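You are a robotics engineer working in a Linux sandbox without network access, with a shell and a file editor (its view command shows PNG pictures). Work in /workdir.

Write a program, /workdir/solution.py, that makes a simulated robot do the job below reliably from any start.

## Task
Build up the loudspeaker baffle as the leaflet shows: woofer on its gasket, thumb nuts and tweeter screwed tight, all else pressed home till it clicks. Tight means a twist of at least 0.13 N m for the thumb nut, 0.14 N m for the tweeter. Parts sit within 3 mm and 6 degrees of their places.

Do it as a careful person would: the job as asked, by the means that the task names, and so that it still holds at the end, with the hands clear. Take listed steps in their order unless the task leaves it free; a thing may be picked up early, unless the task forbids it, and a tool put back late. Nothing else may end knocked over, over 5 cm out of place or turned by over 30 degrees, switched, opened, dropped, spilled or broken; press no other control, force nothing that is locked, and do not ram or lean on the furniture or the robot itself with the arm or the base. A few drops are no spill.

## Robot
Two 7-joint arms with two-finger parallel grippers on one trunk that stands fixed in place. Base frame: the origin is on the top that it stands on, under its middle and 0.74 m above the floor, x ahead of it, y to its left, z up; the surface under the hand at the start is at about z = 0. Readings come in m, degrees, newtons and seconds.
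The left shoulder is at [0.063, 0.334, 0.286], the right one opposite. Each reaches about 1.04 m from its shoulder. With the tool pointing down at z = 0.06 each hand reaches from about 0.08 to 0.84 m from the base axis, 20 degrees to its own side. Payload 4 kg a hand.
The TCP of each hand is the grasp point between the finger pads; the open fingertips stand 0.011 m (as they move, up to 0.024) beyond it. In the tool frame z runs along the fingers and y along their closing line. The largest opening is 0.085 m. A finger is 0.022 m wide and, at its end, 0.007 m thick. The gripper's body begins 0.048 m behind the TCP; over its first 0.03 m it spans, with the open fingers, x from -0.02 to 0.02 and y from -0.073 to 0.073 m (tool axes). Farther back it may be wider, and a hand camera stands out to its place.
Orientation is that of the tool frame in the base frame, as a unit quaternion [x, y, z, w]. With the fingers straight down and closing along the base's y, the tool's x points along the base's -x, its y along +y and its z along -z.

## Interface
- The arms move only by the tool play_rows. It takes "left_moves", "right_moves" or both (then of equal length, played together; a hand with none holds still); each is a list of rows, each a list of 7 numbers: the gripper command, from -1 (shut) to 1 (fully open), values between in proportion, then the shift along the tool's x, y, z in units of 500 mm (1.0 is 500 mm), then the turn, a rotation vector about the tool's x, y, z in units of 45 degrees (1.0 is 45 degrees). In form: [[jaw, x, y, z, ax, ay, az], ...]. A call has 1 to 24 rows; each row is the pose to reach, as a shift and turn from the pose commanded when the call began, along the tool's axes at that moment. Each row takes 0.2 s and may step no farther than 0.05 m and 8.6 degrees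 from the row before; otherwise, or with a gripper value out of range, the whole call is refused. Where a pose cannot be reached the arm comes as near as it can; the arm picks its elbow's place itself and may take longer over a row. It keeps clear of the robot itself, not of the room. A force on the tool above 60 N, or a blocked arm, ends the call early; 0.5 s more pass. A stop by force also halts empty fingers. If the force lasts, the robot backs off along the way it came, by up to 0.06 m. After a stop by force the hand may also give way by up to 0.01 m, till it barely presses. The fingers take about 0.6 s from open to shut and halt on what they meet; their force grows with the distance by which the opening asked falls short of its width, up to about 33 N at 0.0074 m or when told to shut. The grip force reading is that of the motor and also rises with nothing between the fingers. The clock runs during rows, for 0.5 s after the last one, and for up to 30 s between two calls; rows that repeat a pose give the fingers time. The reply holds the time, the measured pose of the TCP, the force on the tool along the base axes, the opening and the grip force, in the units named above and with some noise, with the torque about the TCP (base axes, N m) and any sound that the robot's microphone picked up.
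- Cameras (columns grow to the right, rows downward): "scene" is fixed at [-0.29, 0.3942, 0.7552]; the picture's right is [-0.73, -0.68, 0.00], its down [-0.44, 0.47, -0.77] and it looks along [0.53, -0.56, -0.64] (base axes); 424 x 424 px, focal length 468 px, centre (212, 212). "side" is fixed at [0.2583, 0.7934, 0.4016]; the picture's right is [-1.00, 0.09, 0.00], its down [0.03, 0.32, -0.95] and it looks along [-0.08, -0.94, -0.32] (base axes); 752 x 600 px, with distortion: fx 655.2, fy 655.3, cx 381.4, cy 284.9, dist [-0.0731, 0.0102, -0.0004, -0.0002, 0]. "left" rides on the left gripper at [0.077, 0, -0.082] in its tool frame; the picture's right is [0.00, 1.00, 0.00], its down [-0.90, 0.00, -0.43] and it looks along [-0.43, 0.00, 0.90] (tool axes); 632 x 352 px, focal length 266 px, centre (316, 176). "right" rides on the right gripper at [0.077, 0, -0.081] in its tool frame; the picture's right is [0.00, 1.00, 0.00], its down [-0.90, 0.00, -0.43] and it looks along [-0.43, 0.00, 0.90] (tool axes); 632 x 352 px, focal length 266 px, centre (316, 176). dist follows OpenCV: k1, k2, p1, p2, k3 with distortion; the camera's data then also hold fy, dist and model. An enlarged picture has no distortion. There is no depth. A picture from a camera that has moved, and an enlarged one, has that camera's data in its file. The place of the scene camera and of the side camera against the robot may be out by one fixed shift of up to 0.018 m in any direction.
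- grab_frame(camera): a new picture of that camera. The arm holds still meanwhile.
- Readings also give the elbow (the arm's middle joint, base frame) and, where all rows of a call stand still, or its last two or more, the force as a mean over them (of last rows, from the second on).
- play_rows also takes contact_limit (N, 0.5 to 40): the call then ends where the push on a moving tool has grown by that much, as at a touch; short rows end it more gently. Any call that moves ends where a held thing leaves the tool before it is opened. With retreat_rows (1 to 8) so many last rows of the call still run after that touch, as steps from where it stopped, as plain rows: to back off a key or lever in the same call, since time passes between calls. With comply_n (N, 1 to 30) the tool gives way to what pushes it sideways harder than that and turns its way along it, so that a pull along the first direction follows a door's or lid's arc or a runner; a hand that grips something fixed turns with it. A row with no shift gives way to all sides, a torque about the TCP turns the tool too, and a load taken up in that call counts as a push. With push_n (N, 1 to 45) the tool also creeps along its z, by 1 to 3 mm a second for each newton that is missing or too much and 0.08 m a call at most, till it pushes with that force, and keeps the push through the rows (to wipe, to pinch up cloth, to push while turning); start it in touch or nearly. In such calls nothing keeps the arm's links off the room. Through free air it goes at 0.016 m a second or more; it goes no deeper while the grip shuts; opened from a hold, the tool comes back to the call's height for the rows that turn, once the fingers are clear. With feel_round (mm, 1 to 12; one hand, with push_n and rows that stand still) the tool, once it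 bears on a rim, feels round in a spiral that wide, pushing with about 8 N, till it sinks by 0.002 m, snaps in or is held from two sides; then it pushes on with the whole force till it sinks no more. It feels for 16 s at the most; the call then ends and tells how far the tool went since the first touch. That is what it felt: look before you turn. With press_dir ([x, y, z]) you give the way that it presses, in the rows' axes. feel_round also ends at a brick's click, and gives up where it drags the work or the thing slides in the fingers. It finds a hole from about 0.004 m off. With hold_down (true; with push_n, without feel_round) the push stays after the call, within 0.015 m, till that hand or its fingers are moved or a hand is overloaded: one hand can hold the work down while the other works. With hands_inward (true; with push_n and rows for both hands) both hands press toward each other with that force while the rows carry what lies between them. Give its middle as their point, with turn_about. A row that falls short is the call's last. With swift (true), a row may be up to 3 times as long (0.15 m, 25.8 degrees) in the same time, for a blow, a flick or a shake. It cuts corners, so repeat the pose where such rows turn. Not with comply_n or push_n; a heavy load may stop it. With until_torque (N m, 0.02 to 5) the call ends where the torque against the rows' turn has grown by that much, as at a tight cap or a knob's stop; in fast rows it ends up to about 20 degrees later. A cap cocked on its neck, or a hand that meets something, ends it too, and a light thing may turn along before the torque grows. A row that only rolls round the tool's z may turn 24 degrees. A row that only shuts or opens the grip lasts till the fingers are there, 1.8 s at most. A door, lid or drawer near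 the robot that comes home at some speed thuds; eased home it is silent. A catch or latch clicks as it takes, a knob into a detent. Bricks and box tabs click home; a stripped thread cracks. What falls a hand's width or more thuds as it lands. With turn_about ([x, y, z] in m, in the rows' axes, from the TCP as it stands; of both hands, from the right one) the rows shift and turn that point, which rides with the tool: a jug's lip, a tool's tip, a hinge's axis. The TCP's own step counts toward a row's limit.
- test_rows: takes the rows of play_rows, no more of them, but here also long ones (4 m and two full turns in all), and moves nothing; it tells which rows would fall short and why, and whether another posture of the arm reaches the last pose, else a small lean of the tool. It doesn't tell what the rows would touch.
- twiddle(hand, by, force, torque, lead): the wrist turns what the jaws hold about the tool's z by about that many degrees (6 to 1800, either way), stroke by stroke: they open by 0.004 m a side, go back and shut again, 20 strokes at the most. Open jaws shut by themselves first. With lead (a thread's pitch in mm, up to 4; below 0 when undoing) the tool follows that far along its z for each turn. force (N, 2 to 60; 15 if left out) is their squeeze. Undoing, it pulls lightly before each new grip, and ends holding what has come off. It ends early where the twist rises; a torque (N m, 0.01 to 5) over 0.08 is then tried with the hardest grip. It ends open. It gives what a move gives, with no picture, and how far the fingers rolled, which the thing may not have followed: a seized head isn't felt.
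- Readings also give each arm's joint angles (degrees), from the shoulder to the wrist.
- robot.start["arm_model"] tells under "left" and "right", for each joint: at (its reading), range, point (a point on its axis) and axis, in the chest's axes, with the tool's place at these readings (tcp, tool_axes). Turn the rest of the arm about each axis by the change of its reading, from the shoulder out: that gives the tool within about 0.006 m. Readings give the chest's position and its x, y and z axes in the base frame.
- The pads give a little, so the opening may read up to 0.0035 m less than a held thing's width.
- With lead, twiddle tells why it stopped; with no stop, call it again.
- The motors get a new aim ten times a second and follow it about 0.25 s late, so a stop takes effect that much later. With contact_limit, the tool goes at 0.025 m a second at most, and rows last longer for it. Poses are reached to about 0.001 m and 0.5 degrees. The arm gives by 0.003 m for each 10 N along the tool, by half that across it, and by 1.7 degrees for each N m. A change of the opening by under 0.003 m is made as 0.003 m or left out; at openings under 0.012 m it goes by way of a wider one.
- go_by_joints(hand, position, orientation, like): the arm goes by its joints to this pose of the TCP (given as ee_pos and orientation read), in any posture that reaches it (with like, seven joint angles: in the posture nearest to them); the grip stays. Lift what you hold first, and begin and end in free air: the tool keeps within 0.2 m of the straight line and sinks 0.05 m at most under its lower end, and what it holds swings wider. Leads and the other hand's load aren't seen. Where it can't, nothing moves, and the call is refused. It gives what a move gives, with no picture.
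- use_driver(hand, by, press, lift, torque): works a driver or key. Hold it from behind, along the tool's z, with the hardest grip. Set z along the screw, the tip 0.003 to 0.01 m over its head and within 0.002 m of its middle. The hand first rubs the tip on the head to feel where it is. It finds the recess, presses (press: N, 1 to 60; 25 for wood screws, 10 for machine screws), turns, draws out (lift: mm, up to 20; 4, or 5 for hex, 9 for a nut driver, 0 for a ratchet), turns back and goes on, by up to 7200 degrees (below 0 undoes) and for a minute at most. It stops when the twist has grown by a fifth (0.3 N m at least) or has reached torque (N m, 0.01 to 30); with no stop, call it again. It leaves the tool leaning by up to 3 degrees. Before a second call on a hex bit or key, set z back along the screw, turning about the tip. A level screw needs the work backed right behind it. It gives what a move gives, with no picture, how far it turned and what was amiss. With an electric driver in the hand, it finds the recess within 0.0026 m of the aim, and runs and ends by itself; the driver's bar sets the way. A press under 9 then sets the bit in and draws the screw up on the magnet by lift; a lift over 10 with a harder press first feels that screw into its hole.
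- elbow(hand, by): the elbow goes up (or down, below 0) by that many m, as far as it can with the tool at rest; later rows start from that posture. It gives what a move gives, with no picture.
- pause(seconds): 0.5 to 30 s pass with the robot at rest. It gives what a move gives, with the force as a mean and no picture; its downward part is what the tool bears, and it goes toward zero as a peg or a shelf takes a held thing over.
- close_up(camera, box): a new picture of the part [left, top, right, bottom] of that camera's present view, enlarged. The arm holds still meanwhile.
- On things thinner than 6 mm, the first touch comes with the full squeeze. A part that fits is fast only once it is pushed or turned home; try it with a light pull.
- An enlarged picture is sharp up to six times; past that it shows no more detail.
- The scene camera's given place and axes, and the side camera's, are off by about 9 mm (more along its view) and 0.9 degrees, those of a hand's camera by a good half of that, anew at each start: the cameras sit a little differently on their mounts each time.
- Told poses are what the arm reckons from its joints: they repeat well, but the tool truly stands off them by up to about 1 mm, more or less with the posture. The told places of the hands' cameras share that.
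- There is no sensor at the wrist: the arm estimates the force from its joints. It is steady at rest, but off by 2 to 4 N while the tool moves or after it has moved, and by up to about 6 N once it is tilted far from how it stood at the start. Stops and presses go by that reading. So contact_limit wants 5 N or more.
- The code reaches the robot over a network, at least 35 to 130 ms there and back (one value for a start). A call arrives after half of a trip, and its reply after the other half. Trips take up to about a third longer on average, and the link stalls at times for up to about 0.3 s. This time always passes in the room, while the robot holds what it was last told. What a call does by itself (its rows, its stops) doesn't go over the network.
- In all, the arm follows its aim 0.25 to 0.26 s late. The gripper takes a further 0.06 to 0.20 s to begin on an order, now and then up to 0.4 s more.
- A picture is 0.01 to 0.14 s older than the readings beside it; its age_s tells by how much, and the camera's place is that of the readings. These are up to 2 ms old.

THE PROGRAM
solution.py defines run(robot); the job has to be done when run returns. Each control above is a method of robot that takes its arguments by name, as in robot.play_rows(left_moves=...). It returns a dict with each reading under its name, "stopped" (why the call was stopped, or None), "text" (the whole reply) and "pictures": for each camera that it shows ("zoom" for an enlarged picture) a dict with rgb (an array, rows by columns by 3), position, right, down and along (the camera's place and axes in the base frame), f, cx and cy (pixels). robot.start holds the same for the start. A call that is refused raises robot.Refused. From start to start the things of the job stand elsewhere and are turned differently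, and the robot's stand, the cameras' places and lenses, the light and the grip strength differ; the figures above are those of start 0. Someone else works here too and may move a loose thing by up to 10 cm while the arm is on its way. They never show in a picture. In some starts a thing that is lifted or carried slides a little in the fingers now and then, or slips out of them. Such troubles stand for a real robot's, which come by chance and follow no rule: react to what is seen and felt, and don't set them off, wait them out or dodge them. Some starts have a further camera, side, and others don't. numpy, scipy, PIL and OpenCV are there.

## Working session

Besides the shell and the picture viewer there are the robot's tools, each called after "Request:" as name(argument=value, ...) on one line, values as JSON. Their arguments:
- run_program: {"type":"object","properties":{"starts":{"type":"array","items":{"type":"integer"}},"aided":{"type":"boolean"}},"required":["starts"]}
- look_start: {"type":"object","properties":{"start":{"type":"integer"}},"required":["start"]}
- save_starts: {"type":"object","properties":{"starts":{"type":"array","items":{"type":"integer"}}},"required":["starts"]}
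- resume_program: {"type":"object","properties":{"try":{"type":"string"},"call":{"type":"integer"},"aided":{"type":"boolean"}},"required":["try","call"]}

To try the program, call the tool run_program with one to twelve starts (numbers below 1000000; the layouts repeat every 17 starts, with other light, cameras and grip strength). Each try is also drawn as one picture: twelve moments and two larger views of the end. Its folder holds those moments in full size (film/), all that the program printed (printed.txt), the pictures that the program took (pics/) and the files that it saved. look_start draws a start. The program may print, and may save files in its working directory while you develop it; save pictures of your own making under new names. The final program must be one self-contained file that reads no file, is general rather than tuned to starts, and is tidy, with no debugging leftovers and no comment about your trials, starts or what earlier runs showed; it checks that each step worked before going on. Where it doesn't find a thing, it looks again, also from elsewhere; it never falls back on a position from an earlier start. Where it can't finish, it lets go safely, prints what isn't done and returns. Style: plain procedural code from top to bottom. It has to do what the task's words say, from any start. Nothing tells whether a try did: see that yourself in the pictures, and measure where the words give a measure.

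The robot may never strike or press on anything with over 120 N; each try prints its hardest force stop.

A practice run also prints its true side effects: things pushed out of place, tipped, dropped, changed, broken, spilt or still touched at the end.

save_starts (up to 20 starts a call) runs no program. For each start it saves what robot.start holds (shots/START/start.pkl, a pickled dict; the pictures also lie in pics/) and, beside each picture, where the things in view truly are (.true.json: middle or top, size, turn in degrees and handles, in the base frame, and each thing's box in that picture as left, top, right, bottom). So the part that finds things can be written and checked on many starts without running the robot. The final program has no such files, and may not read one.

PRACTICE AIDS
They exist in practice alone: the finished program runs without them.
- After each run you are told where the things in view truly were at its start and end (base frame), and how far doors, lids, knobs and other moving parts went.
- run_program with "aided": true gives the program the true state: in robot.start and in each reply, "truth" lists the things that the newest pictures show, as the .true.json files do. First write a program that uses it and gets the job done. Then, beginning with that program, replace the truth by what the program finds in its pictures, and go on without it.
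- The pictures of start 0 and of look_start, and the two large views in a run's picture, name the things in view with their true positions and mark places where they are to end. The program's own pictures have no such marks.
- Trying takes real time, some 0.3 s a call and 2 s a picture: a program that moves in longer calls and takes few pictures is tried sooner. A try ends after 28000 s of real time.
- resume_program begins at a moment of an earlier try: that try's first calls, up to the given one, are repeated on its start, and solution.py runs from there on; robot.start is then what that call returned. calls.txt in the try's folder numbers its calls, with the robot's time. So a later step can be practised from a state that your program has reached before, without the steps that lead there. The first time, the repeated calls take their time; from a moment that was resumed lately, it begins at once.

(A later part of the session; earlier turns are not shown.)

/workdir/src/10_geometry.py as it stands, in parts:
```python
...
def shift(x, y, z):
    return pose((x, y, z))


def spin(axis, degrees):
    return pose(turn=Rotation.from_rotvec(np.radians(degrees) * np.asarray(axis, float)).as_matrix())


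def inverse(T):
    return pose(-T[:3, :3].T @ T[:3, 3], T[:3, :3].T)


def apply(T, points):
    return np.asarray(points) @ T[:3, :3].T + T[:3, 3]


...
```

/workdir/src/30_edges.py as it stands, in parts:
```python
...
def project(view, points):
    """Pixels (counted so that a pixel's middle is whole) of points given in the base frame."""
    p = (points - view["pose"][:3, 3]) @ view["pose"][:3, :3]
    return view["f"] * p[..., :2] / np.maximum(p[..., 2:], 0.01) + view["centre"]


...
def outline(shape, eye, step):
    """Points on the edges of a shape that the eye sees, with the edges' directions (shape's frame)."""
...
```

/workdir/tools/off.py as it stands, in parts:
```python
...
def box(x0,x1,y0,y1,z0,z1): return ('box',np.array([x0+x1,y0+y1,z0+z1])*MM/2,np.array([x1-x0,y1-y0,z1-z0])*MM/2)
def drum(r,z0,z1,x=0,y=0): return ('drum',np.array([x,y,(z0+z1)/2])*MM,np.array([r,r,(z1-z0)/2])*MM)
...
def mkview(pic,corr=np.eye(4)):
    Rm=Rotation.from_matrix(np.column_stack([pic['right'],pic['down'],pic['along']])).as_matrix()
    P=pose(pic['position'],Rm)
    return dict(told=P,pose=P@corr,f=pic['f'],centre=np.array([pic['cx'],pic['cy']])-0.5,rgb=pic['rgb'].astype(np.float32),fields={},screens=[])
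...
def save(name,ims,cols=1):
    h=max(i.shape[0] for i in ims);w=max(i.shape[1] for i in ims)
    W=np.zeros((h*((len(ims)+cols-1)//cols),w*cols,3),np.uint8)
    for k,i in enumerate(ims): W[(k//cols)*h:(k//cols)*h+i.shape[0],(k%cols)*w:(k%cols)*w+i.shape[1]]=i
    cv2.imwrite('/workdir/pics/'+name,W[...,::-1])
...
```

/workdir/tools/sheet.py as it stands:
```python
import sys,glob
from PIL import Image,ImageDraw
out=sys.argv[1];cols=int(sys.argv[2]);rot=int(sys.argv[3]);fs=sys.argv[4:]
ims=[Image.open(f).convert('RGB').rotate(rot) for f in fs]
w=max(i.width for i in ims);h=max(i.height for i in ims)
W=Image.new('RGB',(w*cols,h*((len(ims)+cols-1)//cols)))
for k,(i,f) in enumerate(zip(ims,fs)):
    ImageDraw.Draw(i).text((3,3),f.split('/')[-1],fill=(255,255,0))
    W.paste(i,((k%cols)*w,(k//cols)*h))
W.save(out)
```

View /workdir/pics/a.png

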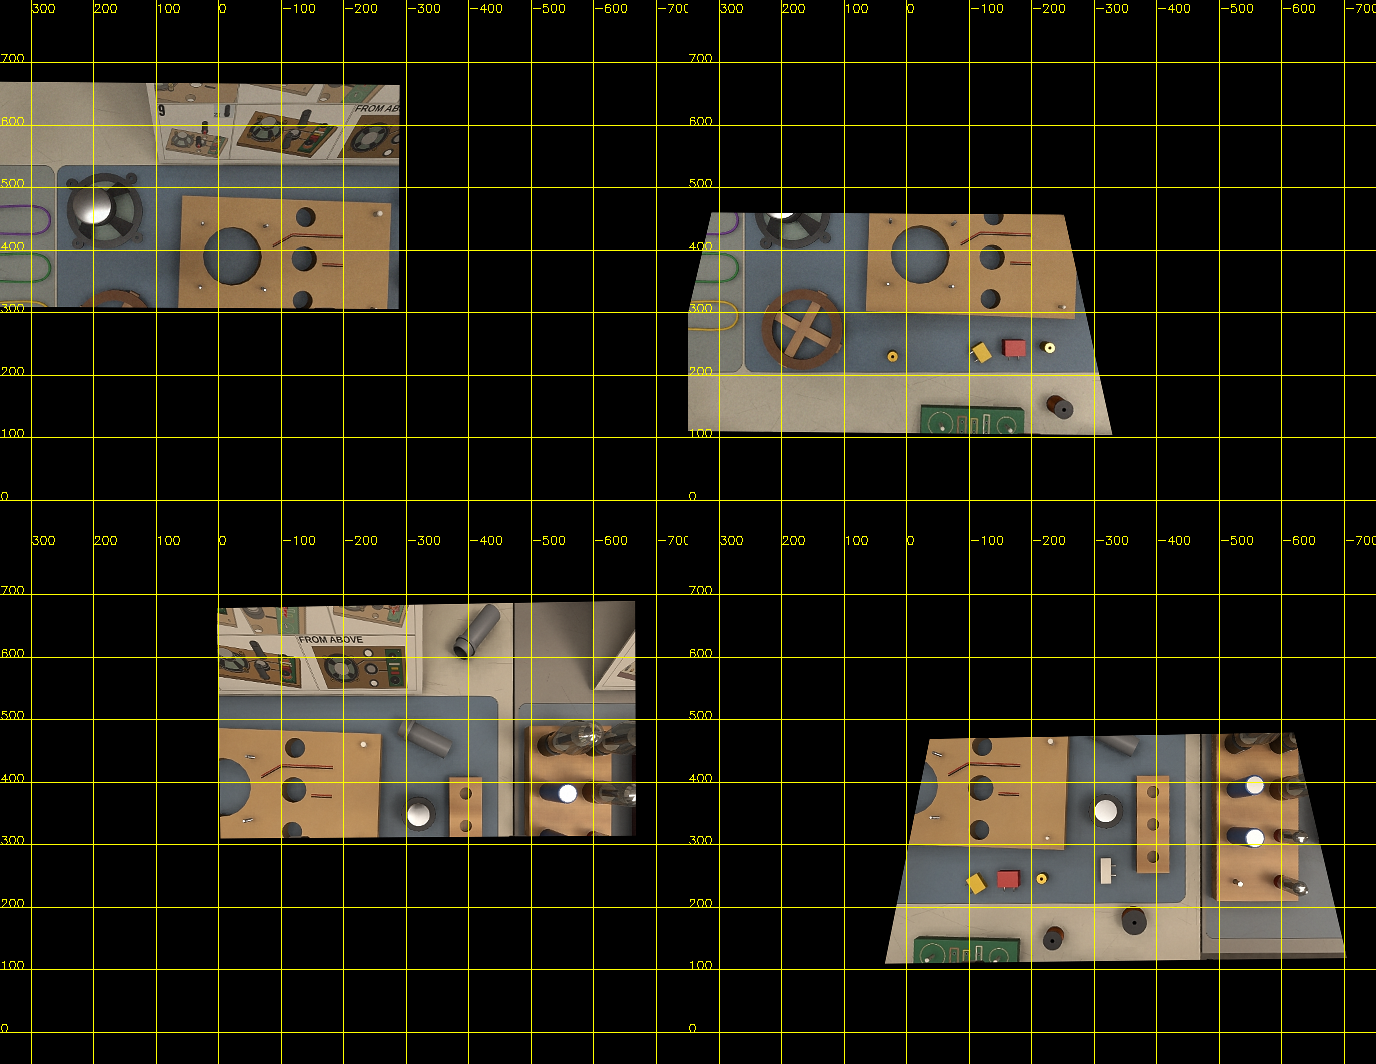

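```bash
cd /workdir; cat > /tmp/fix2.py <<'E'
exec(open('/workdir/tools/off.py').read())
import pickle
def und(p):
    if 'dist' in p and p.get('dist') is not None:
        K=np.array([[p['f'],0,p['cx']],[0,p['fy'],p['cy']],[0,0,1]]);p=dict(p);p['rgb']=cv2.undistort(np.ascontiguousarray(p['rgb']),K,np.array(p['dist']))
    return p
def wire(v,im,sc,solid,T,col=(0,255,0)):
    p,d=outline(dict(solids=[solid]),apply(inverse(T),v['pose'][:3,3]),0.004)
    for u in project(v,apply(T,p)): cv2.circle(im,tuple(np.rint((u+.5)*sc).astype(int)),1,col,-1)
ims=[]
for s in (1,3):
  d=pickle.load(open(f'shots/{s}/start.pkl','rb'))
  M=shift(.372,-.09,0) if s==1 else shift(.322,-.04,0)
  for cam in ('side','scene'):
    if cam not in d['pictures']: continue
    v=mkview(und(d['pictures'][cam]));sc=1 if cam=='side' else 1.45
    im=cv2.resize(v['rgb'].astype(np.uint8),None,fx=sc,fy=sc,interpolation=cv2.INTER_CUBIC)
    wire(v,im,sc,box(0,3,-235,193,0,300),M@shift(.168,0,0)@spin(Y,35))
    wire(v,im,sc,box(-167,167,-350,350,0,1),M,(255,0,0))
    wire(v,im,sc,drum(50,0,75),np.eye(4),(255,255,0))
    for y in (330,-330): wire(v,im,sc,drum(46,0,300,60,y),np.eye(4),(255,255,0))
    ims.append(im)
save('a.png',ims,2)
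E
python /tmp/fix2.py
```

```text
(no output)
```

View /workdir/pics/a.png

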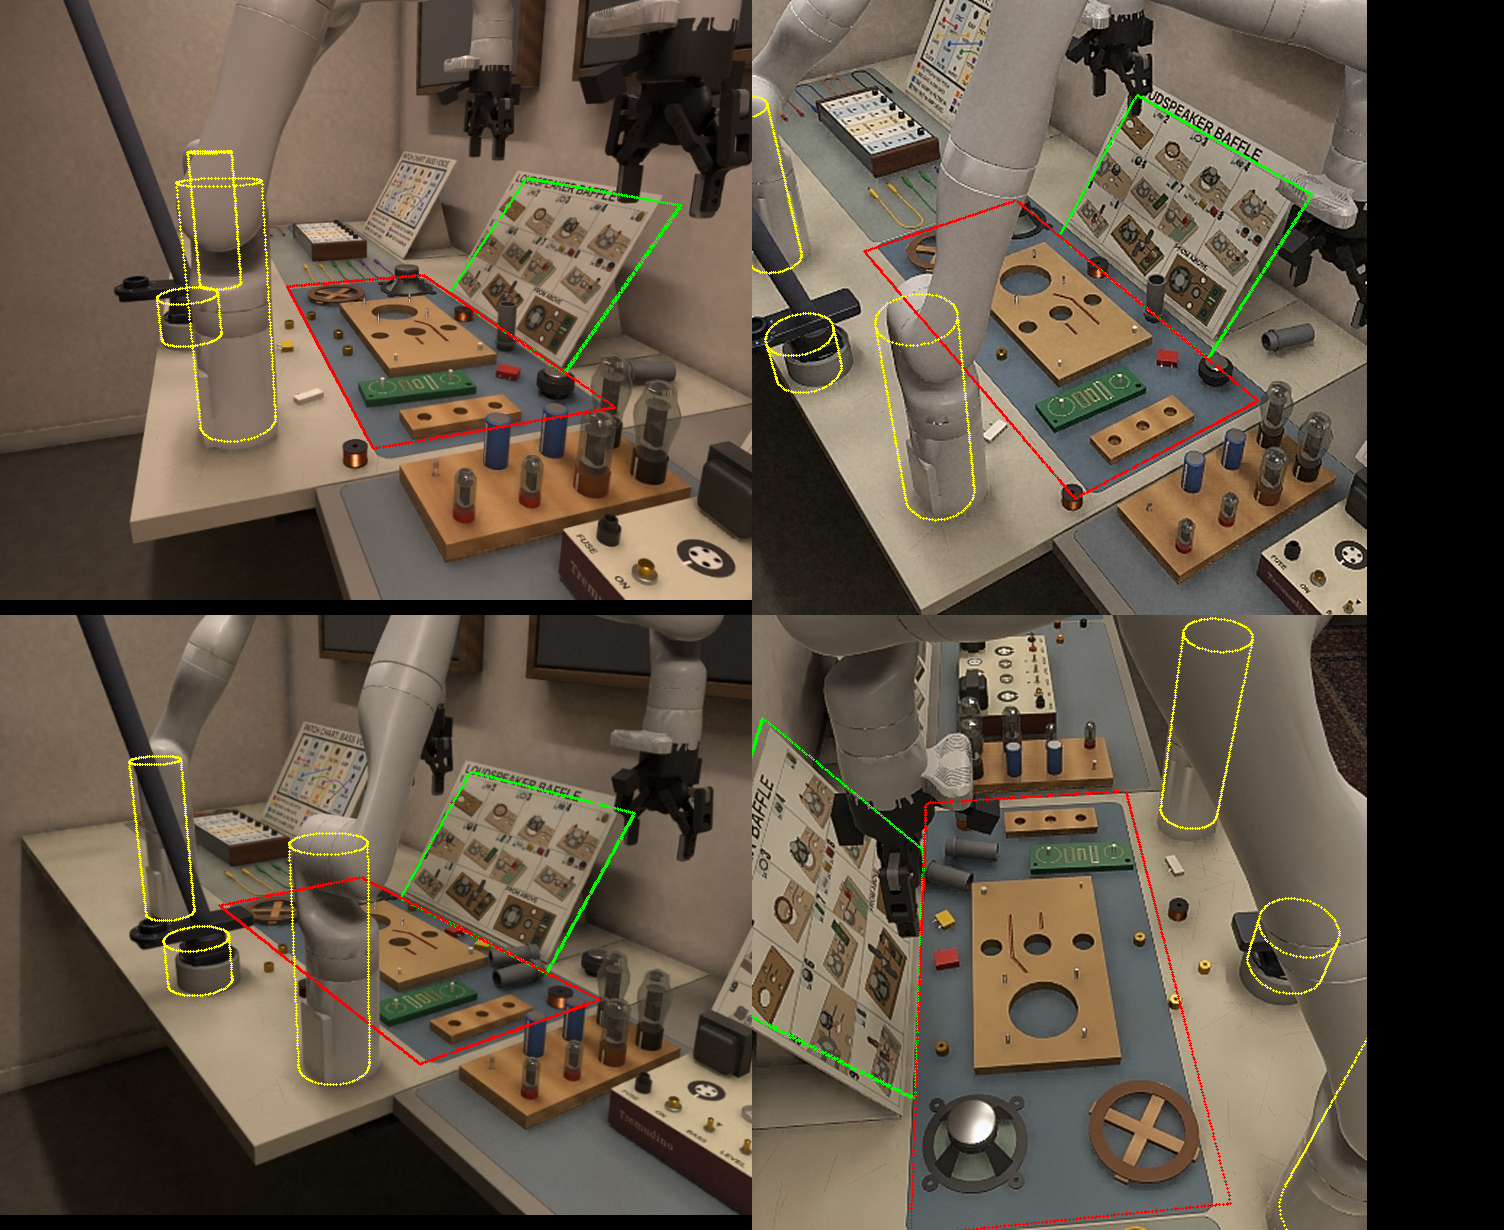

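```bash
cd /workdir; df -h . | tail -1; python tools/sheet.py pics/a.png 3 0 runs/003_start0/pics/0{12,16,20,24,28,32,36,40,44,47,52,57,61,64,68}_zoom.png; cat /tmp/fing2.py | head -40
```

```text
/dev/vda        252G  1.7G   80G   3% /
exec(open('/workdir/tools/off.py').read())
data=pickle.load(open('/tmp/data.pkl','rb'))
def fing(d):
    yi,yo,ym,tip,ez,rz,xw,x0=d
    ls=[]
    for s in(1,-1):
        ls+=[L((x0-xw,s*yi,-24),(x0-xw,s*yi,5)),L((-5,s*yi,tip),(6,s*yi,tip)),L((x0+xw,s*yo,-12),(x0+xw,s*yo,5)),L((x0+xw,s*ym,-24),(x0+xw,s*ym,3)),L((9.5,s*44,ez),(9.5,s*49.5,ez)),L((x0+xw,s*44.5,rz),(x0+xw,s*49.5,rz))]
    return dict(solids=[],lines=ls)
d0=[42.8,50,44,11,9.6,-26.5,11,0]
def items(x):
    out=[];F=fing(x[-8:])
    for k,(s,hand,x0,views,fv) in enumerate(data):
        y=x[10*k:10*k+10];C=nudge(y[4:10])
        out+=[(dict(v,pose=v['told']@C),baffle0(),shift(*y[:3])@spin(Z,y[3])) for i,v in enumerate(views) if i in(0,2,3,4)]
        out+=[(dict(v,pose=MOUNT@C),F,np.eye(4)) for v in fv]
    return out
x0=np.concatenate([d[2] for d in data]+[d0]);sig=np.concatenate([[.003,.003,.002,1]+[.008]*3+[.01]*3]*6+[[1]*8])
x,sg=bundle(items,x0,sig,(10,7,5,3,2))
print(x[-8:],sg[-8:])
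for k in range(6): y=x[10*k:10*k+10];print(data[k][:2],(y[:3]*1000).round(1),y[3].round(2),(y[4:7]*1000).round(1),np.degrees(y[7:10]).round(2))
# fingers alone
F=fing(x[-8:])
for k,(s,hand,x0,views,fv) in enumerate(data):
  for v in fv:
    y,sg=bundle(lambda y:[(dict(v,pose=MOUNT@nudge(y)),F,np.eye(4))],x[10*k+4:10*k+10],[.008]*3+[.01]*3,(4,3,2,2),False)
    print(s,hand,(y[:3]*1000).round(1),np.degrees(y[3:]).round(2),(sg[:3]*1000).round(1),np.degrees(sg[3:]).round(2))
pickle.dump(x,open('/tmp/calx.pkl','wb'))
```

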